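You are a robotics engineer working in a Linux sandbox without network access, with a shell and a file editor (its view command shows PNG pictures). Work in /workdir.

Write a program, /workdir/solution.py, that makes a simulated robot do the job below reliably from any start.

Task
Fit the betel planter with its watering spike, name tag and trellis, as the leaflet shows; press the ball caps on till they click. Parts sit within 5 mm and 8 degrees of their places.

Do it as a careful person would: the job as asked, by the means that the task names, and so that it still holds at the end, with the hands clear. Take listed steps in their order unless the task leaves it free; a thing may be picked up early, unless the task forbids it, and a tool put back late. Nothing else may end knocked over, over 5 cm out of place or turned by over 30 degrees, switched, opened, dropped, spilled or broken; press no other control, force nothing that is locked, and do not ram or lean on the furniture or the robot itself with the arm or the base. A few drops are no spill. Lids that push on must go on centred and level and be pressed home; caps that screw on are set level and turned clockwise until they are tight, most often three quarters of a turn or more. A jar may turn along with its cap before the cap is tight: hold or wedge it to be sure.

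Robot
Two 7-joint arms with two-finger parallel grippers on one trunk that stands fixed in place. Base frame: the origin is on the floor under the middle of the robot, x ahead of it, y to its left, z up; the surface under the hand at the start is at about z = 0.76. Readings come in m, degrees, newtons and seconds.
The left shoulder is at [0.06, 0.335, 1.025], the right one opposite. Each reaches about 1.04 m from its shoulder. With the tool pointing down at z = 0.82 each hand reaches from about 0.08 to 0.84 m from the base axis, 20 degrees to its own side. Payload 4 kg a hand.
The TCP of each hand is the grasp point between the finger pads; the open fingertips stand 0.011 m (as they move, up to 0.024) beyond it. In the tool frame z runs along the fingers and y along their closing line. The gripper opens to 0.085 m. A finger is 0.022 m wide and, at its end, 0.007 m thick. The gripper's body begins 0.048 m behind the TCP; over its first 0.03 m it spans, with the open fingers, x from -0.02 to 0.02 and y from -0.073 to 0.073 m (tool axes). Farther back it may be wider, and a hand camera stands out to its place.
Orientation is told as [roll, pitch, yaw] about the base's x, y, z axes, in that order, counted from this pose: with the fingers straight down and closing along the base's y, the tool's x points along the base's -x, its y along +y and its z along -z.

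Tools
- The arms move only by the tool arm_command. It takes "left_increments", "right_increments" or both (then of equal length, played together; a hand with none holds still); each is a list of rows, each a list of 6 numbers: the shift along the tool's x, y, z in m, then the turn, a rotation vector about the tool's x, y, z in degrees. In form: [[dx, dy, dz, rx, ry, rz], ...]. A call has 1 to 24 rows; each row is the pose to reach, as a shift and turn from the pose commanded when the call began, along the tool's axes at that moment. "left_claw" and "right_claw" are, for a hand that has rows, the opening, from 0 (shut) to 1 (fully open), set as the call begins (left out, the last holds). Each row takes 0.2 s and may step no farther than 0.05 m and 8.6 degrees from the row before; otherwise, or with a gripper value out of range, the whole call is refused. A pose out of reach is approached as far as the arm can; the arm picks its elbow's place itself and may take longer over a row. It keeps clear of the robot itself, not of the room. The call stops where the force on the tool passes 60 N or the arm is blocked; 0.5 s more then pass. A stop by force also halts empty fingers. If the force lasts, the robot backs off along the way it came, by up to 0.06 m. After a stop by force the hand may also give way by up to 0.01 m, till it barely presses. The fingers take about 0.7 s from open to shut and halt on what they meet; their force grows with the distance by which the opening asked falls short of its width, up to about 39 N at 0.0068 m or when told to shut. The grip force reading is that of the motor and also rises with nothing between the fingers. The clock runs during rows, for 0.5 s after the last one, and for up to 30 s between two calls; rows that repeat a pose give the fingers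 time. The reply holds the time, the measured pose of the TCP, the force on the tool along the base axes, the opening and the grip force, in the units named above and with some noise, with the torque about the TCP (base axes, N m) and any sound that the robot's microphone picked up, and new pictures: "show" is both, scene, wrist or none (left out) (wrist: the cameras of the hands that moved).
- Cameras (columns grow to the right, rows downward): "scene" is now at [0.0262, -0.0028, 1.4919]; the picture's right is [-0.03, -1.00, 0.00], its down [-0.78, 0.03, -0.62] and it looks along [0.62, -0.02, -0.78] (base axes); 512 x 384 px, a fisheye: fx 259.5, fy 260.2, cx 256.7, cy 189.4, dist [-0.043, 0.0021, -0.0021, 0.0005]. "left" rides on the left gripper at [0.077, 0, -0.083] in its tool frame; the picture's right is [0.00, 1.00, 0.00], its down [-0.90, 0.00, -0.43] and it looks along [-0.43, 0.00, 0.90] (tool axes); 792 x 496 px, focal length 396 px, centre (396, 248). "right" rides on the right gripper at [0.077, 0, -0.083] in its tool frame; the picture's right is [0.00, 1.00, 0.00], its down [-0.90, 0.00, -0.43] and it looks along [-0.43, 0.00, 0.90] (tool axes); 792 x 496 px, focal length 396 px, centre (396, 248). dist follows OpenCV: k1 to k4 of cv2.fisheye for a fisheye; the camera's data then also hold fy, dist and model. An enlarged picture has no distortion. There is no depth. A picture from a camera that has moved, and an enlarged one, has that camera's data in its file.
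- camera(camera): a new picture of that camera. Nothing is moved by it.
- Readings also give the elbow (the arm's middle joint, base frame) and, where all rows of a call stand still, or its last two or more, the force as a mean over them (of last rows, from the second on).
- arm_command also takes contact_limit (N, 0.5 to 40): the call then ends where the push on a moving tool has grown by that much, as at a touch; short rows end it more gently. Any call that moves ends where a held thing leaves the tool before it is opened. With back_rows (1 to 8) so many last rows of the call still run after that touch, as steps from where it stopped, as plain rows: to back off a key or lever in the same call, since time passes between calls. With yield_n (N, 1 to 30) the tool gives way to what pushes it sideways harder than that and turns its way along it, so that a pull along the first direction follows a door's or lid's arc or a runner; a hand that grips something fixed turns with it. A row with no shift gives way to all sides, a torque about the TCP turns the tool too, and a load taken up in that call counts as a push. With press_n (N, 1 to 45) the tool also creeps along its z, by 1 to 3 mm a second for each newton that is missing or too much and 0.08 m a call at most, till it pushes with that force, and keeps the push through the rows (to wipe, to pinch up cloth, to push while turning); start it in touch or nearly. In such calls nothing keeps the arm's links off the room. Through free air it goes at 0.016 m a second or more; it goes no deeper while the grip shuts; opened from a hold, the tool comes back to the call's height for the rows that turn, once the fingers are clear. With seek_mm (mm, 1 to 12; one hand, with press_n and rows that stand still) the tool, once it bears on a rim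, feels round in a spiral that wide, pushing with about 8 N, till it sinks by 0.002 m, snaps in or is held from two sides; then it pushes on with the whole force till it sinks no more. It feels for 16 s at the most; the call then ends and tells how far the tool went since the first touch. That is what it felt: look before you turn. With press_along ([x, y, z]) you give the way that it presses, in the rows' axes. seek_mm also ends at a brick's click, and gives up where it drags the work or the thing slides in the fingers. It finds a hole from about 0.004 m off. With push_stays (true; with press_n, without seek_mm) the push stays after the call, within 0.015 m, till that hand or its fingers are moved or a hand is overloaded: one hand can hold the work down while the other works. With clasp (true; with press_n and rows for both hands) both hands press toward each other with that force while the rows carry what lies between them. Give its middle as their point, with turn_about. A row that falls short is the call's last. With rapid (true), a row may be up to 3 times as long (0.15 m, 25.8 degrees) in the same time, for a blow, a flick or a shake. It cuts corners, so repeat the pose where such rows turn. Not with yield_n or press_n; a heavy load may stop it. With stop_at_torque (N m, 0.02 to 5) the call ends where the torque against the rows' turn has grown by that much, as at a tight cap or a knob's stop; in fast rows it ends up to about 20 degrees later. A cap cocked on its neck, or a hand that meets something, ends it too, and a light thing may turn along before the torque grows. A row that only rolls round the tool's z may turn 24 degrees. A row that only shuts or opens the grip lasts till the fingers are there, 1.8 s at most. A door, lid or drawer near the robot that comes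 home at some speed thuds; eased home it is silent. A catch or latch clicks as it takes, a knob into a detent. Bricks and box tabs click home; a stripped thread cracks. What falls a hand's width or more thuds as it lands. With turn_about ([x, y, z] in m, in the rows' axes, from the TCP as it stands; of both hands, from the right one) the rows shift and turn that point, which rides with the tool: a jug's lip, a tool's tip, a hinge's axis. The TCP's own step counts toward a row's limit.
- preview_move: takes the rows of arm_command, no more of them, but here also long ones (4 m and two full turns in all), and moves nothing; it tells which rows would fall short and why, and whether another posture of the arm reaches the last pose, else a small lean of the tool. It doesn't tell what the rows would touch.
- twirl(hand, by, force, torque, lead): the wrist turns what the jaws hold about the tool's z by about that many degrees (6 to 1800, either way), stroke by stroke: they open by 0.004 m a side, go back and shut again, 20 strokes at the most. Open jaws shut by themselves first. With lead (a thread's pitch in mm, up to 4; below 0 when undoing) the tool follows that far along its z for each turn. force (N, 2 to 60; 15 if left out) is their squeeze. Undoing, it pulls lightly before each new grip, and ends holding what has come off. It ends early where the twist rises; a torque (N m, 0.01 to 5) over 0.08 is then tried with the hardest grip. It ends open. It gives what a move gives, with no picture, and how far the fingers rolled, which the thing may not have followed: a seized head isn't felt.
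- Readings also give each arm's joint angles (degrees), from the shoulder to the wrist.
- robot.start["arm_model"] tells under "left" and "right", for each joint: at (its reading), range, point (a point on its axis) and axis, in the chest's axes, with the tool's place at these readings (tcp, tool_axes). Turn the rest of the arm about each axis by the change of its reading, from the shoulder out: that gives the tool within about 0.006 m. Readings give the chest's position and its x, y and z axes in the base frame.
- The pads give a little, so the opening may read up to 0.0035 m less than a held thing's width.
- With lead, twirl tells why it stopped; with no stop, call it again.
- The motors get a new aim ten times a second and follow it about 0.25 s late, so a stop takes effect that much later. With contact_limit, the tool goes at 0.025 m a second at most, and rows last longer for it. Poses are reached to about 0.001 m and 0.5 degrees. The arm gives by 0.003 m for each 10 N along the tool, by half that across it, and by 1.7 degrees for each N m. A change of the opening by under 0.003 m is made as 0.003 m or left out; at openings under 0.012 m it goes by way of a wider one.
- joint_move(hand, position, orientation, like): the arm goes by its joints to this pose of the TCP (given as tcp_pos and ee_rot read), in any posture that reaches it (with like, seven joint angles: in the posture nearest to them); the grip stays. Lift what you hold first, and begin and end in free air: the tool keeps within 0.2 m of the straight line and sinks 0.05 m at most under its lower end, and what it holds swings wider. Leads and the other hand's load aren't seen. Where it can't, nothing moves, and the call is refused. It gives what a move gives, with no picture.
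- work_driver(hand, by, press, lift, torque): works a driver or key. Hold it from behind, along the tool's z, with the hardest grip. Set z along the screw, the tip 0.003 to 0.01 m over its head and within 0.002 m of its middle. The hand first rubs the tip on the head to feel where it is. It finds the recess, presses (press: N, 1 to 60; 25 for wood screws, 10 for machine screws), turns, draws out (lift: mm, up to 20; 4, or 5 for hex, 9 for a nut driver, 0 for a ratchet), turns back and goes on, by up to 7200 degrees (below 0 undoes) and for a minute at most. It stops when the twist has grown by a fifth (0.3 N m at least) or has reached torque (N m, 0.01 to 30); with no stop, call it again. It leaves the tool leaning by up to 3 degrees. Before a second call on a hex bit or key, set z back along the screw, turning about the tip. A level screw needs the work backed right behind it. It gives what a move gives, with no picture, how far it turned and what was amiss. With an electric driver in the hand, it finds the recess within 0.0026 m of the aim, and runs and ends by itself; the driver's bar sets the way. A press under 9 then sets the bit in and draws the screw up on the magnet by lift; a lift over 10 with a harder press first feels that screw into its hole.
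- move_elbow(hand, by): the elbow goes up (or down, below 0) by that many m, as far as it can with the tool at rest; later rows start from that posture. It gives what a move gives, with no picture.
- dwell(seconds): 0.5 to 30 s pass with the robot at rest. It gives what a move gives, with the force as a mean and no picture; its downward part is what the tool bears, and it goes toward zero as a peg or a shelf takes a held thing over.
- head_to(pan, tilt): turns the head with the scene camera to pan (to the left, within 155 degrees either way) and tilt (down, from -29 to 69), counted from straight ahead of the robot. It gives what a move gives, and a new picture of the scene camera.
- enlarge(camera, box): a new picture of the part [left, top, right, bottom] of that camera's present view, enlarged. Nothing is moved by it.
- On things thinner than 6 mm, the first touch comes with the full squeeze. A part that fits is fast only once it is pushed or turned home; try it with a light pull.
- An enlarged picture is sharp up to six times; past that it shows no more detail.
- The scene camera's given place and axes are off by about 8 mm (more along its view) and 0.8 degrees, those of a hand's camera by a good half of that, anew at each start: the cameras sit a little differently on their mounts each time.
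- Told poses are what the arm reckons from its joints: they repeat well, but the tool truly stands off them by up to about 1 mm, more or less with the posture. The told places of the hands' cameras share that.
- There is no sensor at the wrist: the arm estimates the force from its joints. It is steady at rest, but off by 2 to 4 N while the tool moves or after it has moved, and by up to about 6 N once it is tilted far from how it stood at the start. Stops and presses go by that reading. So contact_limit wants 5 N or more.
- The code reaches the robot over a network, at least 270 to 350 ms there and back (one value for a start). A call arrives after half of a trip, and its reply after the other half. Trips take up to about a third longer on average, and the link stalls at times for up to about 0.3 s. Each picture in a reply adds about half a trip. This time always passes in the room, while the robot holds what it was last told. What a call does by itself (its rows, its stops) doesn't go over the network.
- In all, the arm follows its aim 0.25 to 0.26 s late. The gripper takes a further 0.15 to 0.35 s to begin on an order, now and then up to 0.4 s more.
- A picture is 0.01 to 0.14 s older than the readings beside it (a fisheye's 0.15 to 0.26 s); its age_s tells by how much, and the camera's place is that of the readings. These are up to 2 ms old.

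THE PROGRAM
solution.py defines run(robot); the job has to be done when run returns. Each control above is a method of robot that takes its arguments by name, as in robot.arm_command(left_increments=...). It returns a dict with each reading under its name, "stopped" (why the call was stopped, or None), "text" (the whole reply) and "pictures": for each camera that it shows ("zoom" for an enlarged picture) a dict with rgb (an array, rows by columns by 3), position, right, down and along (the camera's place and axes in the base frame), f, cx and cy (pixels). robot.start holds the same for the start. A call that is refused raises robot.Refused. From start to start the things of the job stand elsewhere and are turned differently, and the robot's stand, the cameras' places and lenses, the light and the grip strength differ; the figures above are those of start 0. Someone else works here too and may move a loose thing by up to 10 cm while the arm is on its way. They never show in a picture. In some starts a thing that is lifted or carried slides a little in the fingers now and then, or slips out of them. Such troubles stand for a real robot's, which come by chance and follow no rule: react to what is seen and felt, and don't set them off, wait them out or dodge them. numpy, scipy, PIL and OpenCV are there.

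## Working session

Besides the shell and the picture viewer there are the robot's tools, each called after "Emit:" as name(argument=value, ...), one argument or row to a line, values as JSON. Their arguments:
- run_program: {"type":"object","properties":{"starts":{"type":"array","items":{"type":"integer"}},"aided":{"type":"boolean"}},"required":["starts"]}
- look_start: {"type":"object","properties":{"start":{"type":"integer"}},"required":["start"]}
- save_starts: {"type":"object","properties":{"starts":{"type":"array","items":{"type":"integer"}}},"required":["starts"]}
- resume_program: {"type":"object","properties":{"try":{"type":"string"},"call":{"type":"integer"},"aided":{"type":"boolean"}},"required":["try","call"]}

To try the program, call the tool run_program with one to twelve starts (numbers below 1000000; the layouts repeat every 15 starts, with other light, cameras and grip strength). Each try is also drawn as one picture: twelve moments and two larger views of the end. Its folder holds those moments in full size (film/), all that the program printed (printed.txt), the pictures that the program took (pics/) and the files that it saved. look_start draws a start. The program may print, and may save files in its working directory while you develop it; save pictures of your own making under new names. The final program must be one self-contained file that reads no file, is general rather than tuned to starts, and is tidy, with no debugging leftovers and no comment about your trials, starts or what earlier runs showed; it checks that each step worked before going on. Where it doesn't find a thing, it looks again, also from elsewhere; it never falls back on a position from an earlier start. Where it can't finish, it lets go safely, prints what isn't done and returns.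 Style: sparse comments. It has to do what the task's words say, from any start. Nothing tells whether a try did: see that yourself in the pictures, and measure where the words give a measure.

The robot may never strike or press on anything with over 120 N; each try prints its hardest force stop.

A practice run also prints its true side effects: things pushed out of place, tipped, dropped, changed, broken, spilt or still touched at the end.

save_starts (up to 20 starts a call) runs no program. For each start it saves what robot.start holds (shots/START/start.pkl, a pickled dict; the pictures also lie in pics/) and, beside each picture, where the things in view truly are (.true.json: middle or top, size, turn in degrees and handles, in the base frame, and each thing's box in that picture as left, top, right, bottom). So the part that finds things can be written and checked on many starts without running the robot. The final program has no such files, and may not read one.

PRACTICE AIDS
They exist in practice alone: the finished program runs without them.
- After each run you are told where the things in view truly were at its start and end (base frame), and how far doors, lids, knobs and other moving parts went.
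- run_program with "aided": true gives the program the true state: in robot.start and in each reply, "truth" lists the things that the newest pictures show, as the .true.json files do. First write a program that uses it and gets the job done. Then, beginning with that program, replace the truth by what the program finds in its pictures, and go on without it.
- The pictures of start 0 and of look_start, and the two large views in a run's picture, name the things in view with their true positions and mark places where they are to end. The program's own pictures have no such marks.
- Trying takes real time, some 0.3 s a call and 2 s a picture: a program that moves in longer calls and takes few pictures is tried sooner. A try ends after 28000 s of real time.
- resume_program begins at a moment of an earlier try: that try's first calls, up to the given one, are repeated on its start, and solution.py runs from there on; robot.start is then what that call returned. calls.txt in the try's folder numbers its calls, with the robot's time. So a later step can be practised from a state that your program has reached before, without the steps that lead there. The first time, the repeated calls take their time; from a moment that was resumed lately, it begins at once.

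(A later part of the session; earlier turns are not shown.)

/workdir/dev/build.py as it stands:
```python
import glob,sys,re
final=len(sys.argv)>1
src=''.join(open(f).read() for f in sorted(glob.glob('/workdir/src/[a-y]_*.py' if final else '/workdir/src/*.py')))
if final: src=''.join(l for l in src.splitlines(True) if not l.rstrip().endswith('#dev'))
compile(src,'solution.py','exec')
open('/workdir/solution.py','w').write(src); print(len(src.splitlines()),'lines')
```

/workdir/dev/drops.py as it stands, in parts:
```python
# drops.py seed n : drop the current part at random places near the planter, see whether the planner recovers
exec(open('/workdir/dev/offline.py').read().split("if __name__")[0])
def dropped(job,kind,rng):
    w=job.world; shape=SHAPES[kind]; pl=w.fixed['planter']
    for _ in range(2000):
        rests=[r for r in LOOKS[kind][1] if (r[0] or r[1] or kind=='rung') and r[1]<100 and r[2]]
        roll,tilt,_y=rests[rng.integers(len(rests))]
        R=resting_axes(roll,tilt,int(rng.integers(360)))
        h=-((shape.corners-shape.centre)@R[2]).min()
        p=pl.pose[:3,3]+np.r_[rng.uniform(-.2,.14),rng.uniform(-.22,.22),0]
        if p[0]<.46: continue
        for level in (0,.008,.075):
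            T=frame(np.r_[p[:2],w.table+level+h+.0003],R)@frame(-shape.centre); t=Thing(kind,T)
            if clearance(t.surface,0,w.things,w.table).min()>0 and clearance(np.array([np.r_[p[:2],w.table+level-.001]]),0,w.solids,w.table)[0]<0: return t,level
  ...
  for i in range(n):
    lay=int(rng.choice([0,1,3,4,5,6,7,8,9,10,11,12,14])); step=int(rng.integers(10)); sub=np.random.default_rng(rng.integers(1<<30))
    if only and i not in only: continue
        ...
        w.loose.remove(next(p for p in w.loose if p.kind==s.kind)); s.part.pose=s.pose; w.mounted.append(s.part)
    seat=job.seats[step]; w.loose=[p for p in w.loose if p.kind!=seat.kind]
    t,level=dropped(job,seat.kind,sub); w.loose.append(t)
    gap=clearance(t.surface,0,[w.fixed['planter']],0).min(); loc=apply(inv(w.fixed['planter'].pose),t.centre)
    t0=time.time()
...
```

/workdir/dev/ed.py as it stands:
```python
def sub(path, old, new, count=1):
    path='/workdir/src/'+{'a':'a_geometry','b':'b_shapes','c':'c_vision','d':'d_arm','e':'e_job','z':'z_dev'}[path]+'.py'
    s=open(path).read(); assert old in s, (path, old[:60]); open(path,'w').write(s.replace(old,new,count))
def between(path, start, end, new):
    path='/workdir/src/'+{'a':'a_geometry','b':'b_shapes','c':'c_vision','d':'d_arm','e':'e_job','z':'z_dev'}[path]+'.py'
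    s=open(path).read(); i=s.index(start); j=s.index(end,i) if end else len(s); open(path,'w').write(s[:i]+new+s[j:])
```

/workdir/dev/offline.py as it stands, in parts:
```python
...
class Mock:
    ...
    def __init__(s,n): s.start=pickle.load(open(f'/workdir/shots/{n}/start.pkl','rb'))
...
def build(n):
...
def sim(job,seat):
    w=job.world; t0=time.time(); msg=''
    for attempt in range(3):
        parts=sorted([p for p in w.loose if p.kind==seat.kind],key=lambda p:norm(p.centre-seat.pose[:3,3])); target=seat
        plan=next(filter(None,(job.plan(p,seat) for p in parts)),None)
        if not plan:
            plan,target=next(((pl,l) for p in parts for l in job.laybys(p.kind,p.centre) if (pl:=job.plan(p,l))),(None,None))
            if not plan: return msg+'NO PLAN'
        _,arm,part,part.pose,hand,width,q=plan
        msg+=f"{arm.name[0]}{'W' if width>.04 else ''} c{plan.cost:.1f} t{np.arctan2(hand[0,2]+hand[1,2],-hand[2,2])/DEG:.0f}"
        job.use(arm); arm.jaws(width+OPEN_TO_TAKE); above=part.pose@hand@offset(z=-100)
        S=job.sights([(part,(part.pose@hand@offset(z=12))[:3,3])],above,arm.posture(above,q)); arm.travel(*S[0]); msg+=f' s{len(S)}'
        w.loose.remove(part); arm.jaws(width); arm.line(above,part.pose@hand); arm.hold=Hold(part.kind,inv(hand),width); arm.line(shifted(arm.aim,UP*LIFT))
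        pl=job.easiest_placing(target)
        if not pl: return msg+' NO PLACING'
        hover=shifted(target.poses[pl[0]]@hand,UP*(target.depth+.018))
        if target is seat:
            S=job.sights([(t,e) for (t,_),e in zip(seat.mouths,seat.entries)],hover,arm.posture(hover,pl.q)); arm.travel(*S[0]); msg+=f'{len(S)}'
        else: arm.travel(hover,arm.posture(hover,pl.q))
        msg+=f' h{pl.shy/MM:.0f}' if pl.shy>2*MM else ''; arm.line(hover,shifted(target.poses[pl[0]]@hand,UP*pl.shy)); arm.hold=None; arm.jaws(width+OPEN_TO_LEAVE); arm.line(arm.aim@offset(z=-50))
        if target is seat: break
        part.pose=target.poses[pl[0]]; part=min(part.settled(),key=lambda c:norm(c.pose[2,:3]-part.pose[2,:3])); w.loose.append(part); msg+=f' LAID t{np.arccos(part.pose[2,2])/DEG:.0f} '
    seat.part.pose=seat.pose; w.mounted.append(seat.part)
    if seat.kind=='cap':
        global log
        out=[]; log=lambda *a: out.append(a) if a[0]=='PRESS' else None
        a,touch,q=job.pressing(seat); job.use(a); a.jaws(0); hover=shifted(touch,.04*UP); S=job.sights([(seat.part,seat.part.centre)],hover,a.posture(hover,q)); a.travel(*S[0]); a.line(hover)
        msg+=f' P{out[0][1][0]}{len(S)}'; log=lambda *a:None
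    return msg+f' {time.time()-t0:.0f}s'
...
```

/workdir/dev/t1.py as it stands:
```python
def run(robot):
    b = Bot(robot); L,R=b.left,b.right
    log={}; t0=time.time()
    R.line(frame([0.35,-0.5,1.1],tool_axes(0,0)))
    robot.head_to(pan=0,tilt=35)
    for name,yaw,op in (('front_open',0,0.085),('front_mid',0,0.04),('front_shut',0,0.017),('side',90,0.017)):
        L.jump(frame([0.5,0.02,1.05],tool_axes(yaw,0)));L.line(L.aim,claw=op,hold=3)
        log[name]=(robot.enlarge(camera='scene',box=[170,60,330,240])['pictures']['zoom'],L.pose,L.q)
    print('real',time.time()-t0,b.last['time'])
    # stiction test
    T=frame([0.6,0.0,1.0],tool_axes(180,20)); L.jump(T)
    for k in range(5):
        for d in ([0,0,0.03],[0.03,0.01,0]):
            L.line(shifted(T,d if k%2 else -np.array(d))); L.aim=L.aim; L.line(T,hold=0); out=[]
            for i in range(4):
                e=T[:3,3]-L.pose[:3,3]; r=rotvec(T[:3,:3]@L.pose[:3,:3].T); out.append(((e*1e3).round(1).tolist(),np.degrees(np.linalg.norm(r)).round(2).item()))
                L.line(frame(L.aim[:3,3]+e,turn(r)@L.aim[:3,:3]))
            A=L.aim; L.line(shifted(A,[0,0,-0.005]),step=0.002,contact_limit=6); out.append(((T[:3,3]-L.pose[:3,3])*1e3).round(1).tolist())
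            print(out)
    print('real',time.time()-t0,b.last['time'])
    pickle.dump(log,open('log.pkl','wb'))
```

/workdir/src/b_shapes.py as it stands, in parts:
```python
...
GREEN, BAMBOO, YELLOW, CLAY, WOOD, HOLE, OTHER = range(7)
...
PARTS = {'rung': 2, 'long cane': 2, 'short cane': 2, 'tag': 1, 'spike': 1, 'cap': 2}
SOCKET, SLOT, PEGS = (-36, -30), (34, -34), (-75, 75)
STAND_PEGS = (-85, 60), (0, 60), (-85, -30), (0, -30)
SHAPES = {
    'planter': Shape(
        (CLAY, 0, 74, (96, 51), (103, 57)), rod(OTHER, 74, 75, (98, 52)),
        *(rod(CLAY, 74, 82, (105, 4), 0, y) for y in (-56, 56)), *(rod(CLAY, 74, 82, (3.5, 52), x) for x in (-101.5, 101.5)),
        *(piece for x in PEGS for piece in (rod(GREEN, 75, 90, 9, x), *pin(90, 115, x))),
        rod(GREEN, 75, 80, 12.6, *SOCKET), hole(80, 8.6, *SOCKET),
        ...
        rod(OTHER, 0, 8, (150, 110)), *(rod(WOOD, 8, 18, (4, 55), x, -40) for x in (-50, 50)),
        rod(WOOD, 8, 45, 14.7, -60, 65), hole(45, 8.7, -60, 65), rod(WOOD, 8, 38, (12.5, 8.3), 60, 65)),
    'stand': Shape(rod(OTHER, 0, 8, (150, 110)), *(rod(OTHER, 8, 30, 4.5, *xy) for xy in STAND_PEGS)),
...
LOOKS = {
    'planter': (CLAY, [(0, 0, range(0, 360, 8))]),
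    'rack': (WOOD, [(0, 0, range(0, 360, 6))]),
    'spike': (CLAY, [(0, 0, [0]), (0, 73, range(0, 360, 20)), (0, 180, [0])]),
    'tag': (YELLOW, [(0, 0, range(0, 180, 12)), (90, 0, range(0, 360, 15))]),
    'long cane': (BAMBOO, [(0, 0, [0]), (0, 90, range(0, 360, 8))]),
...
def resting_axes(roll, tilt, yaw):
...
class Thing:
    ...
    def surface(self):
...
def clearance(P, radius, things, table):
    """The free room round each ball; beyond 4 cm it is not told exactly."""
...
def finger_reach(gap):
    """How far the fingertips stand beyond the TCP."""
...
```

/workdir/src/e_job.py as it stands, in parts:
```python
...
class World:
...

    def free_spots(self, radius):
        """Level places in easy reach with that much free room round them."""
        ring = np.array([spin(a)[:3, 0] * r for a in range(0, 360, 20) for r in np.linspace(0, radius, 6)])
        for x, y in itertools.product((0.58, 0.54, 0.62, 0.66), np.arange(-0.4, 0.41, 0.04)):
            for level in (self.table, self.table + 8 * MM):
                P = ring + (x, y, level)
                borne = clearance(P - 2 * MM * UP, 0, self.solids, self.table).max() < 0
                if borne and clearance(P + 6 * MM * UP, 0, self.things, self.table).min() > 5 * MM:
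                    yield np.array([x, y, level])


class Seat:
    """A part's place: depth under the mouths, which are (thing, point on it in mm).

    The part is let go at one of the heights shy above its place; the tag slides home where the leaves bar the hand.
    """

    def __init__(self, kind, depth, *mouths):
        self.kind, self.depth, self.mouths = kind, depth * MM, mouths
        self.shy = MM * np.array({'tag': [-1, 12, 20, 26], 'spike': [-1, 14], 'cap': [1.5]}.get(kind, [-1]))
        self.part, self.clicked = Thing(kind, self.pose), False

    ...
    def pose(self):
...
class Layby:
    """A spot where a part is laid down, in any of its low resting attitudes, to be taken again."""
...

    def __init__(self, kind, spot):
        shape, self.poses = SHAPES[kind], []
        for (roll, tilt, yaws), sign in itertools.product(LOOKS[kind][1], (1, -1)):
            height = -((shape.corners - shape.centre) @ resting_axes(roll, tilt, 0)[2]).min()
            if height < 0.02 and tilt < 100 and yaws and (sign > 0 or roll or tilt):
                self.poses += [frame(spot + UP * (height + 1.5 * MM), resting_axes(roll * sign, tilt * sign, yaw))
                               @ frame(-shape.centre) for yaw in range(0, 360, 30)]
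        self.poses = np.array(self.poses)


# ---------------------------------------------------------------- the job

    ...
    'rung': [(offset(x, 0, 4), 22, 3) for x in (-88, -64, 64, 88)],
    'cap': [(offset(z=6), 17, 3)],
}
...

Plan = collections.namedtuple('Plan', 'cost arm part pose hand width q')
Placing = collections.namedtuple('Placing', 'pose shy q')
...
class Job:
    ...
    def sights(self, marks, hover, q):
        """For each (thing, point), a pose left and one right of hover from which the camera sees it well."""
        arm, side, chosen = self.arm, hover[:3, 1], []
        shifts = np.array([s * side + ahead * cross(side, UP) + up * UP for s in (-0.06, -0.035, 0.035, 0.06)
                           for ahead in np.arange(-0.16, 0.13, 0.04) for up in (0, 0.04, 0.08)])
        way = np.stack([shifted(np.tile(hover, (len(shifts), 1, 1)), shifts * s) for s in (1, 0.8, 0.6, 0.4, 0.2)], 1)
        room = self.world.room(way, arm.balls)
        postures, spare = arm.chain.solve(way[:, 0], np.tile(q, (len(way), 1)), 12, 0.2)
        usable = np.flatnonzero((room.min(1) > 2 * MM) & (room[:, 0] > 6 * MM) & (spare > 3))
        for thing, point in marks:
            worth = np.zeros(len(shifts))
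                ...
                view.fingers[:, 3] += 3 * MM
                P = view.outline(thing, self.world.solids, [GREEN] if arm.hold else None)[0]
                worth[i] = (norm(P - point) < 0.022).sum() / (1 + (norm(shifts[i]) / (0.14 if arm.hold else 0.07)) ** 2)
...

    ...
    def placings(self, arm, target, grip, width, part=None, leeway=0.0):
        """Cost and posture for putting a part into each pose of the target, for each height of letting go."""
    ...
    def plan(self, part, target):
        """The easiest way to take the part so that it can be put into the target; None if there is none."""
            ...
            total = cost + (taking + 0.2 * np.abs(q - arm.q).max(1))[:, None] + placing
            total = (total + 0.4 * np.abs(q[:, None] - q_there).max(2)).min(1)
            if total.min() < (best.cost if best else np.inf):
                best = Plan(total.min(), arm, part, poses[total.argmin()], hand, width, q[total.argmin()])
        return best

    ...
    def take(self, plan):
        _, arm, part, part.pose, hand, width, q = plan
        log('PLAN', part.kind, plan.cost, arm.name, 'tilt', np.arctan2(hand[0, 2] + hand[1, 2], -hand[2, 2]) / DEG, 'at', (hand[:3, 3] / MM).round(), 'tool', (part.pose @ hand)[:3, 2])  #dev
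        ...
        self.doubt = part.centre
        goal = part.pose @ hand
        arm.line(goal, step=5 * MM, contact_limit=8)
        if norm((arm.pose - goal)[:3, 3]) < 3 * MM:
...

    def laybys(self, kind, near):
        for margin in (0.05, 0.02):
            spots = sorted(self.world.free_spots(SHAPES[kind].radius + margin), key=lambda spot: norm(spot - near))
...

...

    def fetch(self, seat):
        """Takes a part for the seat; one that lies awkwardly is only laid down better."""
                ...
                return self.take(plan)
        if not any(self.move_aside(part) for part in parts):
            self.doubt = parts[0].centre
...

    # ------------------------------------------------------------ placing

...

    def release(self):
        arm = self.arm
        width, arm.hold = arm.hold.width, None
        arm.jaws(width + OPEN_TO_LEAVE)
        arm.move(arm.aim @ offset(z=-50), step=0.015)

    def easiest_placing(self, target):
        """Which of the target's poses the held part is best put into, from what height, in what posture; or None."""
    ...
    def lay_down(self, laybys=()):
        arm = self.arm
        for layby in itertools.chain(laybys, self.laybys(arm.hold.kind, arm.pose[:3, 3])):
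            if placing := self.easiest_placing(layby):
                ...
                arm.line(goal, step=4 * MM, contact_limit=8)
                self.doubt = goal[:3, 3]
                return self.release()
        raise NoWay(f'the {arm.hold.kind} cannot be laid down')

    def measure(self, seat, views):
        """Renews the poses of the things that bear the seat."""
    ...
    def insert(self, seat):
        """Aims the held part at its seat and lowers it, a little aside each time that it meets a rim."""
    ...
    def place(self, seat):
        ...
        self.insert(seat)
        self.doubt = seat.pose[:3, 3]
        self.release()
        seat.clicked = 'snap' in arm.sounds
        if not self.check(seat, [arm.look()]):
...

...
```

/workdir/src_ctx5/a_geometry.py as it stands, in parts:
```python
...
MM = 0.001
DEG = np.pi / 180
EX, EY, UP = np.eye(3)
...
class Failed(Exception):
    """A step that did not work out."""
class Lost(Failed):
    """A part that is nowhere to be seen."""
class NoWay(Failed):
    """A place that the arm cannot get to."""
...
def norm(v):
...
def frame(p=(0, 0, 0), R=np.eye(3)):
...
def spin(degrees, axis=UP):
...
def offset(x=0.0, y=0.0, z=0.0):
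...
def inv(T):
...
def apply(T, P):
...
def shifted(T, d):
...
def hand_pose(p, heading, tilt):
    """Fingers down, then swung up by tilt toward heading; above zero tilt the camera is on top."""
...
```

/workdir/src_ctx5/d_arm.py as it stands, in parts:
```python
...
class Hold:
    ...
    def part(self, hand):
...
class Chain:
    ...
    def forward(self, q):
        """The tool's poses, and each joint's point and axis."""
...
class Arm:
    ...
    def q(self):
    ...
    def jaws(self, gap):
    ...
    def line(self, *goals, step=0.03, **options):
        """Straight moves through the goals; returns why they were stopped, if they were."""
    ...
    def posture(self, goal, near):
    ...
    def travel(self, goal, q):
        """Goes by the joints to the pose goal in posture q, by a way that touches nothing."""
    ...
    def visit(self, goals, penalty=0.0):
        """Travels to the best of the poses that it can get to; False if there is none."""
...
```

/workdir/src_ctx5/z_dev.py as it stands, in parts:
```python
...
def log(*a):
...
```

```bash
cd /workdir && python - <<'EOF'
exec(open('dev/ed.py').read())
between('e',"    def free_spots(self, radius):","class Seat:",'''    def free_ground(self, P, margin):
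        """True if the ground is level and free at the points P and that far round them."""
        P = P[:, None] + margin * np.array([spin(a)[:3, 0] * r / 4 for a in range(0, 360, 30) for r in range(1, 5)])
        # The bare table is trusted only in the row of the planter and the boards.
        trusted = P[..., 2].min() > self.table + 4 * MM or (np.abs(P[..., :2] - (0.6, 0)) < (0.12, 0.45)).all()
        return (trusted and clearance(P - 2 * MM * UP, 0, self.solids, self.table).max() < 0
                and clearance(P + 6 * MM * UP, 0, self.things, self.table).min() > 5 * MM)

    def laybys(self, kind, near):
        """Some places to lay a part down at, the roomy and near ones first."""
        grid = itertools.product(np.arange(0.52, 0.75, 0.03), np.arange(-0.6, 0.61, 0.03), (0, 8 * MM))
        spots = sorted(np.array(list(grid)) + self.table * UP, key=lambda spot: norm(spot - near))
        for margin in (0.05, 0.03, 0.015):
            laybys = (Layby(kind, spot, self, margin) for spot in spots if self.free_ground(spot[None], margin))
            yield from itertools.islice((layby for layby in laybys if len(layby.poses)), 0, 9, 4)


''')
between('e',"    def __init__(self, kind, spot):","# ---------------------------------------------------------------- the job",'''    def __init__(self, kind, spot, world, margin):
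        shape, poses = SHAPES[kind], []
        for (roll, tilt, yaws), sign in itertools.product(LOOKS[kind][1], (1, -1)):
            height = -((shape.corners - shape.centre) @ resting_axes(roll, tilt, 0)[2]).min()
            if height < 0.02 and tilt < 100 and yaws and (sign > 0 or roll or tilt):
                poses += [frame(spot + UP * (height + 1.5 * MM), resting_axes(roll * sign, tilt * sign, yaw))
                          @ frame(-shape.centre) for yaw in range(0, 360, 30)]
        self.poses = np.array([pose for pose in poses
                               if world.free_ground(Thing(kind, pose).surface[::7] * (1, 1, 0) + spot * UP, margin)])


''')
sub('e',"'cost arm part pose hand width q')","'cost arm part pose hand width q goal')")
sub('e',"""            total = (total + 0.4 * np.abs(q[:, None] - q_there).max(2)).min(1)
            if total.min() < (best.cost if best else np.inf):
                best = Plan(total.min(), arm, part, poses[total.argmin()], hand, width, q[total.argmin()])
""","""            total += 0.4 * np.abs(q[:, None] - q_there).max(2)
            if total.min() < (best.cost if best else np.inf):
                start, goal = divmod(total.argmin(), len(placing))
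                best = Plan(total.min(), arm, part, poses[start], hand, width, q[start], goal)
""")
sub('e',"_, arm, part, part.pose, hand, width, q = plan","_, arm, part, part.pose, hand, width, q, _ = plan")
between('e',"    def laybys(self, kind, near):\n        for margin in (0.05, 0.02):","    def fetch(self, seat):",'''    def detour(self, part, seat):
        """A plan that takes the part to a layby from which it can go on to the seat, and that layby; or None."""
        for layby in self.world.laybys(part.kind, part.centre):
            while len(layby.poses) and (plan := self.plan(part, layby)):
                if not seat or self.plan(Thing(part.kind, layby.poses[plan.goal]), seat):
                    layby.poses = layby.poses[plan.goal, None]
                    return plan, layby
                layby.poses = np.delete(layby.poses, plan.goal, 0)
        return None

    def move_aside(self, part, seat=None):
        """Lays the part down where it is free and easy to take; False if there is no way to."""
        detour = self.detour(part, seat)
        if detour:
            self.take(detour[0])
            self.lay_down(detour[1:])
        return bool(detour)

''')
sub('e',"any(self.move_aside(part) for part in parts)","any(self.move_aside(part, seat) for part in parts)")
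sub('e',"self.laybys(arm.hold.kind, arm.pose[:3, 3])","self.world.laybys(arm.hold.kind, arm.pose[:3, 3])")
s=open('dev/offline.py').read()
s=s.replace("plan,target=next(((pl,l) for p in parts for l in job.laybys(p.kind,p.centre) if (pl:=job.plan(p,l))),(None,None))","plan,target=next(filter(None,(job.detour(p,seat) for p in parts)),(None,None))")
s=s.replace("hand,width,q=plan","hand,width,q,_=plan")
open('dev/offline.py','w').write(s)
EOF
(timeout 550 python /tmp/why.py 0 1 3 4 5 6 7 > /tmp/d1.txt 2>&1 &) ; timeout 560 python /tmp/why.py 8 9 10 11 12 14  > /tmp/d2.txt 2>&1; sleep 15; cat /tmp/d1.txt /tmp/d2.txt
```

```text
Traceback (most recent call last):
  File "/tmp/why.py", line 9, in <module>
    spot=min(w.free_spots(.05),key=lambda s:norm(s-tag.centre))
             ^^^^^^^^^^^^
AttributeError: 'World' object has no attribute 'free_spots'
Traceback (most recent call last):
  File "/tmp/why.py", line 9, in <module>
    spot=min(w.free_spots(.05),key=lambda s:norm(s-tag.centre))
             ^^^^^^^^^^^^
AttributeError: 'World' object has no attribute 'free_spots'
```

```bash
cd /workdir && sed -i "s/spot=min(w.free_spots(.05),key=lambda s:norm(s-tag.centre))/spot=Thing('tag',next(w.laybys('tag',tag.centre)).poses[0]).centre-UP*.0033/" /tmp/why.py && (timeout 550 python /tmp/why.py 0 1 3 4 5 6 7 > /tmp/d1.txt 2>&1 &) ; cd /workdir; timeout 550 python /tmp/why.py 8 9 10 11 12 14  > /tmp/d2.txt 2>&1; sleep 15; cat /tmp/d1.txt /tmp/d2.txt
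```

```text
0 [ 0.61 -0.05] -61 rW c13.8 t-40 s22 11s | l c17.3 t100 s2 LAID t90 lW c13.5 t90 s22 53s | r c17.6 t-110 s2 LAID t90 rW c16.0 t90 s22 28s | lW c14.3 t50 s22 9s
8 [0.59 0.  ] -35 rW c14.1 t70 s22 6s | r c17.3 t-80 s2 LAID t90 rW c14.4 t-90 s22 h12 31s | rW c15.8 t-90 s21 h20 7s | rW c13.4 t60 s22 7s
9 [0.71 0.05] 0 lW c14.3 t-80 s2 LAID t90 rW c13.3 t-60 s22 28s | lW c14.4 t80 s2 LAID t90 rW c13.3 t-60 s22 26s | lW c14.1 t80 s2 LAID t90 rW c13.3 t70 s22 28s | rW c14.4 t50 s21 8s
```

```bash
cd /workdir; cat /tmp/d1.txt /tmp/d2.txt; pgrep -fa "why.py"; diff -r src_ctx5 src | wc -l; cat /tmp/why.py
```

```text
0 [ 0.61 -0.05] -61 rW c13.8 t-40 s22 11s | l c17.3 t100 s2 LAID t90 lW c13.5 t90 s22 53s | r c17.6 t-110 s2 LAID t90 rW c16.0 t90 s22 28s | lW c14.3 t50 s22 9s
8 [0.59 0.  ] -35 rW c14.1 t70 s22 6s | r c17.3 t-80 s2 LAID t90 rW c14.4 t-90 s22 h12 31s | rW c15.8 t-90 s21 h20 7s | rW c13.4 t60 s22 7s
9 [0.71 0.05] 0 lW c14.3 t-80 s2 LAID t90 rW c13.3 t-60 s22 28s | lW c14.4 t80 s2 LAID t90 rW c13.3 t-60 s22 26s | lW c14.1 t80 s2 LAID t90 rW c13.3 t70 s22 28s | rW c14.4 t50 s21 8s
133
exec(open('/workdir/dev/drops.py').read().split("\nif __name__")[0])
for lay in map(int,sys.argv[1:]):
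  out=[]
  for yaw in (0,90,180,270):
    job=build(lay); w=job.world
    for s in job.seats[:1]:
        w.loose.remove(next(p for p in w.loose if p.kind==s.kind)); s.part.pose=s.pose; w.mounted.append(s.part)
    seat=job.seats[1]; tag=next(p for p in w.loose if p.kind=='tag'); w.loose.remove(tag)
    spot=Thing('tag',next(w.laybys('tag',tag.centre)).poses[0]).centre-UP*.0033
    R=resting_axes(90,0,yaw); t=Thing('tag',frame(spot+UP*(.0018),R)@frame(-SHAPES['tag'].centre)); w.loose.append(t)
    try: out.append(sim(job,seat))
    except Failed as f: out.append(str(f))
  pl=w.fixed['planter'].pose; print(lay,pl[:2,3],round(np.arctan2(pl[1,0],pl[0,0])/DEG),' | '.join(out),flush=True)
```

```bash
cd /workdir && cat > /tmp/why3.py <<'EOF'
exec(open('/workdir/dev/drops.py').read().split("\nif __name__")[0])
for lay in range(15):
    job=build(lay); w=job.world
    s=job.seats[0]; s.part.pose=s.pose; w.mounted.append(s.part); w.loose=[p for p in w.loose if p.kind not in('tag','spike')]
    seat=job.seats[1]; out=[]
    for z,width in ((68,.046),(44,.012)):
      o=[]
      for tilt in (30,40,50,60,70,80,90):
        hand=offset(z=z)@spin(90)@hand_pose((0,0,0),0,tilt)@offset(10 if tilt<85 else 0,0,-finger_reach(width)/MM)
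        c=min(job.placings(a,seat,inv(hand),width)[0].min() for a in job.arms)
        hand=offset(z=z)@spin(90)@hand_pose((0,0,0),0,-tilt)@offset(-10 if tilt<85 else 0,0,-finger_reach(width)/MM)
        c2=min(job.placings(a,seat,inv(hand),width)[0].min() for a in job.arms)
        o.append(f'{min(c,c2):.1f}')
      out.append(' '.join(o))
    pl=w.fixed['planter'].pose; rk=w.fixed['rack'].pose
    print(lay,pl[:2,3],round(np.arctan2(pl[1,0],pl[0,0])/DEG),' | '.join(out),'rack',rk[:2,3],round(np.arctan2(rk[1,0],rk[0,0])/DEG),flush=True)
EOF
timeout 400 python /tmp/why3.py
```

```text
0 [ 0.61 -0.05] -61 -0.1 -0.1 -0.1 -0.1 -0.1 -0.1 -0.1 | 0.6 0.6 0.6 0.6 0.6 0.6 1.0 rack [ 0.59 -0.37] -86
1 [0.65 0.05] 134 1.5 inf inf inf inf inf inf | inf inf inf inf inf inf inf rack [ 0.56 -0.27] -88Traceback (most recent call last):
  File "/tmp/why3.py", line 15, in <module>
    pl=w.fixed['planter'].pose; rk=w.fixed['rack'].pose
                                   ~~~~~~~^^^^^^^^
KeyError: 'rack'
```

```bash
cd /workdir && sed -i "s/rk=w.fixed\['rack'\].pose/rk=w.fixed.get('rack',w.fixed['planter']).pose/; s/range(15)/range(2,15)/" /tmp/why3.py && timeout 400 python /tmp/why3.py
```

```text
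2 [0.71 0.14] -68 -0.1 -0.1 -0.1 -0.1 -0.1 -0.1 -0.1 | 0.6 0.6 0.6 0.6 0.6 0.6 1.0 rack [0.71 0.14] -68
3 [0.76 0.03] -17 inf 0.3 -0.1 -0.1 -0.1 -0.1 0.9 | 2.7 0.8 0.6 0.6 0.6 0.6 inf rack [ 0.69 -0.25] -90
4 [0.63 0.06] -150 -0.1 -0.1 -0.0 0.0 0.2 0.1 0.0 | 0.6 0.6 0.6 0.7 0.8 0.8 1.1 rack [ 0.62 -0.23] -86
5 [0.71 0.11] 34 1.5 inf inf inf inf inf inf | inf inf inf inf inf inf inf rack [ 0.62 -0.19] -87
6 [0.66 0.16] -16 -0.0 -0.1 -0.1 -0.1 -0.1 -0.0 -0.1 | 0.6 0.6 0.6 0.6 0.6 0.7 1.1 rack [ 0.65 -0.14] -75
7 [0.6  0.06] -139 -0.1 -0.1 -0.0 0.1 0.6 1.5 1.3 | 0.6 0.6 0.6 0.8 1.3 2.5 2.3 rack [ 0.56 -0.25] -93
8 [0.59 0.  ] -35 -0.1 -0.1 -0.0 0.1 0.3 0.3 0.1 | 0.6 0.6 0.6 0.8 1.0 1.0 1.2 rack [ 0.56 -0.35] -89
9 [0.71 0.05] 0 inf 1.3 0.4 0.1 0.0 0.1 0.4 | inf 1.5 0.9 0.7 0.7 0.7 1.5 rack [ 0.63 -0.24] -78
10 [0.65 0.  ] 39 1.5 inf inf inf inf inf inf | inf inf inf inf inf inf inf rack [ 0.59 -0.35] -93
11 [0.67 0.14] 127 1.5 inf inf inf inf inf inf | inf inf inf inf inf inf inf rack [ 0.59 -0.15] -89
12 [0.66 0.08] 18 1.5 inf inf inf inf inf inf | inf inf inf inf inf inf inf rack [ 0.56 -0.22] -91
13 [0.65 0.16] -20 -0.1 -0.1 -0.1 -0.1 -0.1 -0.0 -0.1 | 0.6 0.6 0.6 0.6 0.6 0.6 1.0 rack [ 0.61 -0.17] -88
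14 [0.66 0.15] -93 -0.1 -0.1 -0.1 -0.1 -0.1 -0.1 -0.0 | 0.6 0.6 0.6 0.6 0.6 0.6 1.0 rack [0.66 0.15] -93
```

```bash
cd /workdir && python - <<'EOF'
exec(open('dev/ed.py').read())
sub('b',"SOCKET, SLOT, PEGS = (-36, -30), (34, -34), (-75, 75)","SOCKET, SLOT, PEGS, TAG_HOLDER = (-36, -30), (34, -34), (-75, 75), (60, 65)")
sub('b',"(12.5, 8.3), 60, 65)),","(12.5, 8.3), *TAG_HOLDER)),")
sub('e',"""        self.shy = MM * np.array({'tag': [-1, 12, 20, 26], 'spike': [-1, 14], 'cap': [1.5]}.get(kind, [-1]))
""","""        heights = {'tag': [-1, 12, 20, 26], 'spike': [-1, 14], 'cap': [1.5]}.get(kind, [-1])
        self.shy = MM * np.array([height for height in heights if height < 0.65 * depth])
""")
sub('e',"[GREEN] if arm.hold else None","[GREEN, WOOD] if arm.hold else None")
sub('e',"""        goal = part.pose @ hand
        arm.line(goal, step=5 * MM""","""        # For a flat tag the fingertips go right down to the ground.
        goal = shifted(part.pose @ hand, -1.5 * MM * UP * (np.ptp(part.surface[:, 2]) < 6 * MM))
        arm.line(goal, step=5 * MM""")
between('e',"    def detour(self, part, seat):","    def move_aside(",'''    def detour(self, part, seat):
        """A plan that takes the part to a layby from which it can go on to the seat, and that layby; or None."""
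        for layby in self.world.laybys(part.kind, part.centre):
            for _ in range(min(len(layby.poses), 8)):
                if not (plan := self.plan(part, layby)):
                    break
                if not seat or self.plan(Thing(part.kind, layby.poses[plan.goal]), seat):
                    layby.poses = layby.poses[plan.goal, None]
                    return plan, layby
                layby.poses = np.delete(layby.poses, plan.goal, 0)
        return None

''')
between('e',"    def fetch(self, seat):","    # ------------------------------------------------------------ placing",'''    def fetch(self, seat):
        """Takes a part for the seat; one that lies awkwardly is only put down better."""
        world, target = self.world, seat
        parts = [part for part in world.loose if part.kind == seat.kind]
        if not parts:
            raise Lost(f'no loose {seat.kind} is to be seen')
        parts.sort(key=lambda part: norm(part.centre - seat.pose[:3, 3]) - part.sure)
        # A fallen tag offers only its edges; back in its holder it can be taken by its faces.
        if seat.kind == 'tag' and parts[0].pose[2, 2] < 0.7 and 'rack' in world.fixed:
            target = Seat('tag', 30, (world.fixed['rack'], (*TAG_HOLDER, 38)))
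        plan = next(filter(None, (self.plan(part, target) for part in parts)), None)
        if plan:
            self.take(plan)
        elif not any(self.move_aside(part, target) for part in parts):
            self.doubt = parts[0].centre
            raise NoWay(f'the {seat.kind} cannot be reached')
        if plan and target is not seat:
            self.insert(target)
            self.release(target.pose)

''')
sub('e','''    def release(self):
        arm = self.arm
        width, arm.hold = arm.hold.width, None
''','''    def release(self):
        arm = self.arm
        width, arm.hold, self.doubt = arm.hold.width, None, arm.hold.part(arm.pose).centre
''')
sub('e',"self.release(target.pose)","self.release()")
sub('e',"""                self.doubt = goal[:3, 3]
                return self.release()""","""                return self.release()""")
sub('e',"""        self.doubt = seat.pose[:3, 3]
        self.release()
""","""        self.release()
""")
s=open('dev/offline.py').read()
s=s.replace("""target=seat
        plan=next(filter(None,(job.plan(p,seat) for p in parts)),None)""","""target=seat
        if seat.kind=='tag' and parts[0].pose[2,2]<.7: target=Seat('tag',30,(w.fixed['rack'],(60,65,38)))
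        plan=next(filter(None,(job.plan(p,target) for p in parts)),None)""").replace("job.detour(p,seat)","job.detour(p,target)").replace("range(3):","range(4):")
s=s.replace("if target is seat:\n            S=job.sights([(t,e) for (t,_),e in zip(seat.mouths,seat.entries)]","if isinstance(target,Seat):\n            S=job.sights([(t,e) for (t,_),e in zip(target.mouths,target.entries)]")
open('dev/offline.py','w').write(s)
EOF
(timeout 500 python /tmp/why.py 1 0 5 > /tmp/d1.txt 2>&1 &) ; cd /workdir; timeout 500 python /tmp/why.py 10 11 9  > /tmp/d2.txt 2>&1; sleep 15; cat /tmp/d1.txt /tmp/d2.txt
```

```text
1 [0.65 0.05] 134 lW c18.6 t90 s22 h12 LAID t0 l c5.9 t50 s22 14s | lW c16.5 t80 s22 h12 LAID t0 l c5.9 t50 s22 14s | lW c15.5 t100 s2 LAID t90 rW c14.1 t-40 s22 LAID t0 l c5.6 t50 s22 52s | rW c15.6 t-40 s22 LAID t0 l c5.6 t50 s22 14s
0 [ 0.61 -0.05] -61 rW c13.6 t-40 s22 LAID t0 r c2.0 t-10 s22 12s | NO PLAN | r c17.6 t-110 s2 LAID t90 rW c16.4 t80 s22 h12 LAID t0 r c2.0 t10 s22 28s | rW c15.0 t70 s22 LAID t0 r c1.9 t10 s22 9s
10 [0.65 0.  ] 39 lW c15.4 t-90 s2 LAID t90 rW c15.3 t-30 s22 LAID t0 r c4.6 t20 s22 h26 52s | lW c15.9 t-90 s2 LAID t90 rW c15.3 t-30 s22 LAID t0 r c4.6 t20 s22 h26 62s | lW c15.8 t100 s2 LAID t90 rW c18.7 t90 s22 h12 LAID t0 r c5.0 t20 s22 h26 34s | rW c14.4 t-30 s22 LAID t0 r c4.6 t20 s22 h26 20s
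11 [0.67 0.14] 127 rW c12.8 t-30 s22 LAID t0 l c3.4 t40 s22 6s | rW c17.5 t80 s22 h12 LAID t0 l c3.4 t40 s22 6s | rW c13.7 t-50 s22 LAID t0 l c3.4 t40 s22 6s | rW c15.2 t60 s22 LAID t0 l c3.4 t40 s22 6s
9 [0.71 0.05] 0 lW c14.3 t-80 s2 LAID t90 rW c13.3 t50 s22 LAID t0 r c5.5 t20 s22 h26 30s | lW c14.4 t80 s2 LAID t90 rW c13.3 t50 s22 LAID t0 r c5.5 t20 s22 h26 27s | lW c14.1 t80 s2 LAID t90 rW c14.7 t70 s22 LAID t0 r c5.6 t20 s22 h26 27s | rW c14.2 t-30 s22 LAID t0 r c5.3 t20 s22 h26 13s
```

```bash
cd /workdir && python - <<'EOF'
s=open('dev/drops.py').read()
s=s.replace("def dropped(job,kind,rng):","def dropped(job,kind,rng,origin):")
s=s.replace("p=pl.pose[:3,3]+np.r_[rng.uniform(-.2,.14),rng.uniform(-.22,.22),0]","p=origin+(pl.pose[:3,3]-origin)*rng.uniform(.15,.8)+np.r_[rng.normal(0,.04,2),0]")
s=s.replace("seat=job.seats[step]; w.loose=","seat=job.seats[step]; origin=next(p for p in w.loose if p.kind==seat.kind).centre; w.loose=")
s=s.replace("dropped(job,seat.kind,sub)","dropped(job,seat.kind,sub,origin)").replace("[0,1,3,4,5,6,7,8,9,10,11,12,14]","[0,1,3,4,5,6,7,8,9,10,11,12]")
s=s.replace("[w.fixed['planter']],0)","[w.fixed['planter']],.6)")
open('dev/drops.py','w').write(s)
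EOF
(timeout 540 python dev/drops.py 1 40 > /tmp/d1.txt 2>&1 &) ; timeout 540 python dev/drops.py 2 40 > /tmp/d2.txt 2>&1; sleep 5; cat /tmp/d1.txt /tmp/d2.txt
```

```text
0 lay 6 5 short cane lvl 0.008 rel [-73. 246.] gap 169 l c5.0 t80 s22 3s T3
1 lay 12 0 spike lvl 0 rel [  47. -321.] gap 161 r c2.8 t50 s22 4s T4
2 lay 10 9 cap lvl 0.075 rel [-42.  -2.] gap 1 NO PLAN T71
3 lay 4 8 cap lvl 0.008 rel [-75. 150.] gap 99 l c4.6 t100 s22 Pl2 5s T5
4 lay 4 8 cap lvl 0.008 rel [-62. 176.] gap 169 l c4.6 t90 s22 Pl2 5s T5
5 lay 5 6 short cane lvl 0.008 rel [-136.  322.] gap 169 l c4.9 t80 s22 3s T3
6 lay 1 0 spike lvl 0 rel [   2. -148.] gap 37 l c3.8 t30 s22 11s T11
7 lay 10 8 cap lvl 0 rel [-91. 172.] gap 161 l c3.8 t-40 s22 Pl2 4s T4
8 lay 10 3 long cane lvl 0.075 rel [-43. 146.] gap 1 l c8.6 t-100 s2 LAID t90 l c5.0 t-90 s21 101s T101
9 lay 10 1 tag lvl 0 rel [ 75. -77.] gap 37 NO PLAN T37
10 lay 1 4 rung lvl 0 rel [-107.  -83.] gap 64 l c5.7 t10 s24 2s T2
11 lay 1 3 long cane lvl 0.008 rel [-50. 201.] gap 169 l c5.0 t80 s22 3s T3
12 lay 11 2 long cane lvl 0.008 rel [-13. 168.] gap 7 l c4.9 t80 s22 2s T2
13 lay 4 0 spike lvl 0.008 rel [   6. -265.] gap 169 r c5.4 t60 s12 4s T4
14 lay 0 2 long cane lvl 0.008 rel [ 14. 214.] gap 44 l c5.6 t-70 s22 4s T4
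15 lay 6 1 tag lvl 0 rel [-49. 230.] gap 33 l c15.1 t70 s2 LAID t90 lW c14.3 t80 s22 h12 LAID t0 rW c6.4 t30 s22 27s T27
16 lay 9 9 cap lvl 0.008 rel [-55. 115.] gap 48 l c5.9 t90 s22 Pl2 6s T6
17 lay 9 2 long cane lvl 0.008 rel [-29. 213.] gap 169 l c6.3 t-90 s21 3s T3
18 lay 12 2 long cane lvl 0.008 rel [-90. 207.] gap 169 l c5.1 t80 s22 3s T3
19 lay 1 3 long cane lvl 0.008 rel [  5. 167.] gap 61 l c4.8 t90 s21 5s T5
20 lay 6 5 short cane lvl 0.008 rel [-65. 187.] gap 169 l c4.9 t80 s22 2s T2
21 lay 1 4 rung lvl 0.008 rel [ -12. -178.] gap 168 l c5.1 t20 s24 1s T1
22 lay 6 7 rung lvl 0.008 rel [  20. -162.] gap 84 l c5.5 t10 s24 2s T2
23 lay 8 7 rung lvl 0 rel [-120. -173.] gap 79 r c7.1 t20 s24 3s T3
24 lay 6 0 spike lvl 0 rel [  18. -100.] gap 1 l c6.1 t-80 s22 h14 7s T7
25 lay 7 8 cap lvl 0 rel [-36. 109.] gap 42 l c5.9 t90 s22 Pl2 6s T6
0 lay 11 2 long cane lvl 0.008 rel [-23. 272.] gap 169 l c5.3 t80 s22 3s T3
1 lay 4 4 rung lvl 0.008 rel [  13. -154.] gap 70 r c5.5 t20 s24 2s T2
2 lay 6 0 spike lvl 0 rel [-41. -85.] gap 8 l c2.9 t40 s22 8s T8
3 lay 8 8 cap lvl 0 rel [ 91. 101.] gap 70 l c4.9 t-90 s22 Pl2 7s T7
4 lay 12 1 tag lvl 0.008 rel [-109.  190.] gap 168 r c16.2 t120 s2 LAID t90 lW c12.9 t70 s22 LAID t0 r c5.2 t20 s22 h26 38s T38
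5 lay 0 5 short cane lvl 0.008 rel [-105.  222.] gap 169 l c4.6 t60 s22 3s T3
6 lay 3 6 short cane lvl 0.008 rel [-86. 171.] gap 47 l c4.7 t60 s22 2s T2
7 lay 7 2 long cane lvl 0.008 rel [ 69. 286.] gap 169 l c4.0 t-30 s22 3s T3
8 lay 9 4 rung lvl 0 rel [-120.  -98.] gap 18 l c6.0 t20 s24 6s T6
9 lay 9 9 cap lvl 0.008 rel [-13. 117.] gap 47 l c4.6 t100 s22 Pl2 6s T6
10 lay 3 6 short cane lvl 0 rel [-184.   28.] gap 4 l c8.7 t-90 s2 LAID t90 r c4.0 t-30 s22 13s T13
11 lay 12 8 cap lvl 0 rel [-59.  91.] gap 36 l c4.7 t70 s22 Pl2 6s T6
12 lay 5 3 long cane lvl 0.008 rel [-24. 226.] gap 169 l c4.4 t-40 s22 3s T3
13 lay 3 3 long cane lvl 0.075 rel [51. 32.] gap 1 FAILED the left arm has no free way T8
14 lay 7 5 short cane lvl 0.008 rel [-17. 237.] gap 169 l c4.2 t-30 s22 2s T2
15 lay 11 8 cap lvl 0 rel [-95. 103.] gap 26 l c5.4 t70 s22 Pl2 7s T7
16 lay 12 3 long cane lvl 0 rel [-50. 109.] gap 54 r c5.9 t-30 s22 9s T9
17 lay 12 2 long cane lvl 0.008 rel [-51. 145.] gap 76 l c4.2 t60 s22 4s T4
18 lay 7 6 short cane lvl 0 rel [-25. 131.] gap 31 l c5.0 t80 s22 4s T4
19 lay 1 4 rung lvl 0.008 rel [ -51. -178.] gap 30 l c7.1 t20 s24 3s T3
20 lay 12 2 long cane lvl 0.008 rel [-55. 150.] gap 35 l c4.7 t-50 s22 3s T3
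21 lay 11 5 short cane lvl 0.008 rel [-83. 200.] gap 169 l c5.0 t80 s22 3s T3
22 lay 6 8 cap lvl 0.008 rel [ 61. 385.] gap 169 l c3.5 t-40 s22 Pl2 2s T2
23 lay 8 4 rung lvl 0.008 rel [-128. -208.] gap 168 r c3.6 t10 s24 2s T2
24 lay 8 5 short cane lvl 0.008 rel [-54. 308.] gap 169 l c4.5 t-30 s22 4s T4
25 lay 8 4 rung lvl 0.008 rel [ -10. -202.] gap 168 r c5.5 t0 s23 2s T2
26 lay 3 4 rung lvl 0 rel [-58. -90.] gap 3 r c6.8 t50 s24 4s T4
27 lay 11 4 rung lvl 0.008 rel [ -42. -182.] gap 168 l c6.0 t10 s24 2s T2
28 lay 0 8 cap lvl 0 rel [-28. 130.] gap 16 NO PLAN T42
29 lay 6 0 spike lvl 0.075 rel [-35.  35.] gap 1 l c4.2 t40 s22 10s T10
30 lay 8 3 long cane lvl 0.008 rel [ 37. 273.] gap 169 l c5.0 t80 s22 3s T3
31 lay 7 0 spike lvl 0 rel [ 25. -68.] gap 1 NO PLAN T24
32 lay 4 1 tag lvl 0.008 rel [  90. -205.] gap 168 NO PLAN T30
33 lay 0 5 short cane lvl 0.008 rel [-89. 176.] gap 169 l c5.0 t80 s21 3s T3
34 lay 7 4 rung lvl 0 rel [ -11. -133.] gap 16 FAILED the right arm has no free way T22
35 lay 11 3 long cane lvl 0 rel [-152.  -23.] gap 30 l c11.4 t120 s2 LAID t90 l c4.2 t60 s22 27s T27
36 lay 6 3 long cane lvl 0.008 rel [ 36. 188.] gap 66 l c5.0 t80 s22 3s T3
37 lay 12 7 rung lvl 0 rel [-133. -116.] gap 34 l c6.0 t20 s24 3s T3
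38 lay 1 7 rung lvl 0 rel [-55. -88.] gap 9 l c8.0 t30 s24 4s T4
39 lay 5 3 long cane lvl 0.008 rel [-40. 239.] gap 169 l c4.6 t60 s22 2s T2
```

```bash
cd /workdir && python - <<'EOF'
exec(open('dev/ed.py').read())
sub('e',"'cap': [(offset(z=6), 17, 3)],","'cap': [(offset(z=6), 17, 3), (offset(z=15.5) @ spin(90, EX), 31, 3)],")
EOF
cat > /tmp/nf.py <<'EOF'
src=open('/workdir/dev/drops.py').read()
exec(src.split("\nif __name__")[0])
_r=Arm.route
def route(s,goal,margin):
    r=_r(s,goal,margin)
    if r is None:
        T=s.chain.forward(np.array([s.q,goal]))[0]; B=s.balls
        per=[{t.kind:round(float(clearance(apply(h,B[:,:3]),B[:,3],[t],0).min()/MM),1) for t in s.world.things if clearance(apply(h,B[:,:3]),B[:,3],[t],0).min()<.02} for h in T]
        print('noroute',margin,bool(s.hold),(s.q/DEG).round(),(goal/DEG).round(),T[:,:3,3],per)
    return r
Arm.route=route
exec("if __name__"+src.split("\nif __name__")[1])
EOF
(timeout 300 python /tmp/nf.py 2 40 13 28 > /tmp/d1.txt 2>&1 &); timeout 300 python /tmp/nf.py 2 40 34; sleep 20; cat /tmp/d1.txt
```

```text
noroute 0.025 True [ 28.  35. -17. 105.  45.  35.  96.] [ 52.  57.  -7.  63.  29.  52. 109.] [[ 0.5  -0.07  0.85]
 [ 0.52  0.18  0.81]] [{'planter': 7.7}, {'planter': 7.9}]
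noroute 0.014 True [ 28.  35. -17. 105.  45.  35.  96.] [ 52.  57.  -7.  63.  29.  52. 109.] [[ 0.5  -0.07  0.85]
 [ 0.52  0.18  0.81]] [{'planter': 7.7}, {'planter': 7.9}]
noroute 0.006 True [ 28.  35. -17. 105.  45.  35.  96.] [ 52.  57.  -7.  63.  29.  52. 109.] [[ 0.5  -0.07  0.85]
 [ 0.52  0.18  0.81]] [{'planter': 7.7}, {'planter': 7.9}]
34 lay 7 4 rung lvl 0 rel [ -11. -133.] gap 16 FAILED the right arm has no free way T29
noroute 0.025 True [ -9.  59. -41.  65.  17.  25. -63.] [  67.   70.   36.   62.   59.   75. -122.] [[0.83 0.1  0.91]
 [0.68 0.04 1.  ]] [{'plant': -7.5, 'tag': 16.3}, {'planter': 17.7}]
noroute 0.014 True [ -9.  59. -41.  65.  17.  25. -63.] [  67.   70.   36.   62.   59.   75. -122.] [[0.83 0.1  0.91]
 [0.68 0.04 1.  ]] [{'plant': -7.5, 'tag': 16.3}, {'planter': 17.7}]
noroute 0.006 True [ -9.  59. -41.  65.  17.  25. -63.] [  67.   70.   36.   62.   59.   75. -122.] [[0.83 0.1  0.91]
 [0.68 0.04 1.  ]] [{'plant': -7.5, 'tag': 16.3}, {'planter': 17.7}]
13 lay 3 3 long cane lvl 0.075 rel [51. 32.] gap 1 FAILED the left arm has no free way T11
28 lay 0 8 cap lvl 0 rel [-32. 233.] gap 16 l c8.0 t-90 s2 LAID t96 l c4.7 t90 s22 Pr2 19s T19
26 lay 5 0 spike lvl 0 rel [  19. -103.] gap 27 NO PLAN T31
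27 lay 8 7 rung lvl 0.008 rel [ -17. -248.] gap 168 r c6.0 t30 s24 2s T2
28 lay 3 5 short cane lvl 0.008 rel [-41. 353.] gap 169 l c5.4 t90 s22 2s T2
29 lay 4 3 long cane lvl 0.008 rel [ 40. 182.] gap 169 l c5.3 t90 s21 5s T5
30 lay 7 5 short cane lvl 0.008 rel [ -4. 244.] gap 169 l c4.9 t80 s22 4s T4
31 lay 7 9 cap lvl 0.008 rel [-28. 256.] gap 169 l c4.6 t80 s22 Pl2 6s T6
32 lay 0 1 tag lvl 0.008 rel [  52. -370.] gap 168 rW c17.0 t90 s22 h12 LAID t0 r c2.0 t10 s22 11s T11
33 lay 10 0 spike lvl 0 rel [ -24. -135.] gap 26 r c4.4 t70 s22 4s T4
34 lay 10 7 rung lvl 0 rel [ -44. -116.] gap 3 r c7.3 t20 s24 2s T2
35 lay 3 5 short cane lvl 0.008 rel [-51. 241.] gap 169 l c4.7 t60 s22 2s T2
```

```bash
cd /workdir && python - <<'EOF'
exec(open('dev/ed.py').read())
between('e',"    def lay_down(self, laybys=()):","    def measure(",'''    def lay_down(self, laybys=()):
        arm = self.arm
        for layby in itertools.chain(laybys, self.world.laybys(arm.hold.kind, arm.pose[:3, 3])):
            if placing := self.easiest_placing(layby):
                goal = layby.poses[placing.pose] @ inv(arm.hold.grip)
                above = shifted(goal, 0.03 * UP)
                log('LAY DOWN', goal[:3, 3], layby.poses[placing.pose][:3, 2])  #dev
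                with contextlib.suppress(NoWay):
                    arm.travel(above, arm.posture(above, placing.q))
                    arm.line(goal, step=4 * MM, contact_limit=8)
                    return self.release()
        raise NoWay(f'the {arm.hold.kind} cannot be laid down')

''')
EOF
cat > dev/z_drop.py <<'EOF'


# practice only: let go of parts on the way, to exercise the recovery
_take, _dropped = Job.take, collections.Counter()
_DROP = {'spike': 1, 'tag': 1, 'long cane': 2, 'rung': 1, 'short cane': 1, 'cap': 2}


def _take_and_drop(self, plan):
    _take(self, plan)
    kind, arm = plan.part.kind, self.arm
    seats = [s for s in self.seats if s.kind == kind]
    if not self.seats or _dropped[kind] or sum(s.part in self.world.mounted for s in seats) + 1 != _DROP[kind]:
        return
    _dropped[kind] += 1
    rng = np.random.default_rng(int(abs(arm.q[0]) * 1e6))
    way = (self.world.fixed['planter'].centre - arm.pose[:3, 3]) * (1, 1, 0)
    share = rng.uniform(0.2, 0.6)
    goals = [shifted(arm.pose, way * s + UP * u) for s in (share, share * 0.7, share * 0.4) for u in (0.03, 0.07)]
    arm.visit(goals, np.arange(6) * 2.0)
    log('PRACTICE DROP', kind, arm.pose[:3, 3])
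    arm.jaws(arm.hold.width + 0.025)
    arm.jaws(0)
    raise Failed('practice drop')


Job.take = _take_and_drop
EOF
cp dev/z_drop.py src/zz_drop.py && python dev/build.py
```

```text
1675 lines
```

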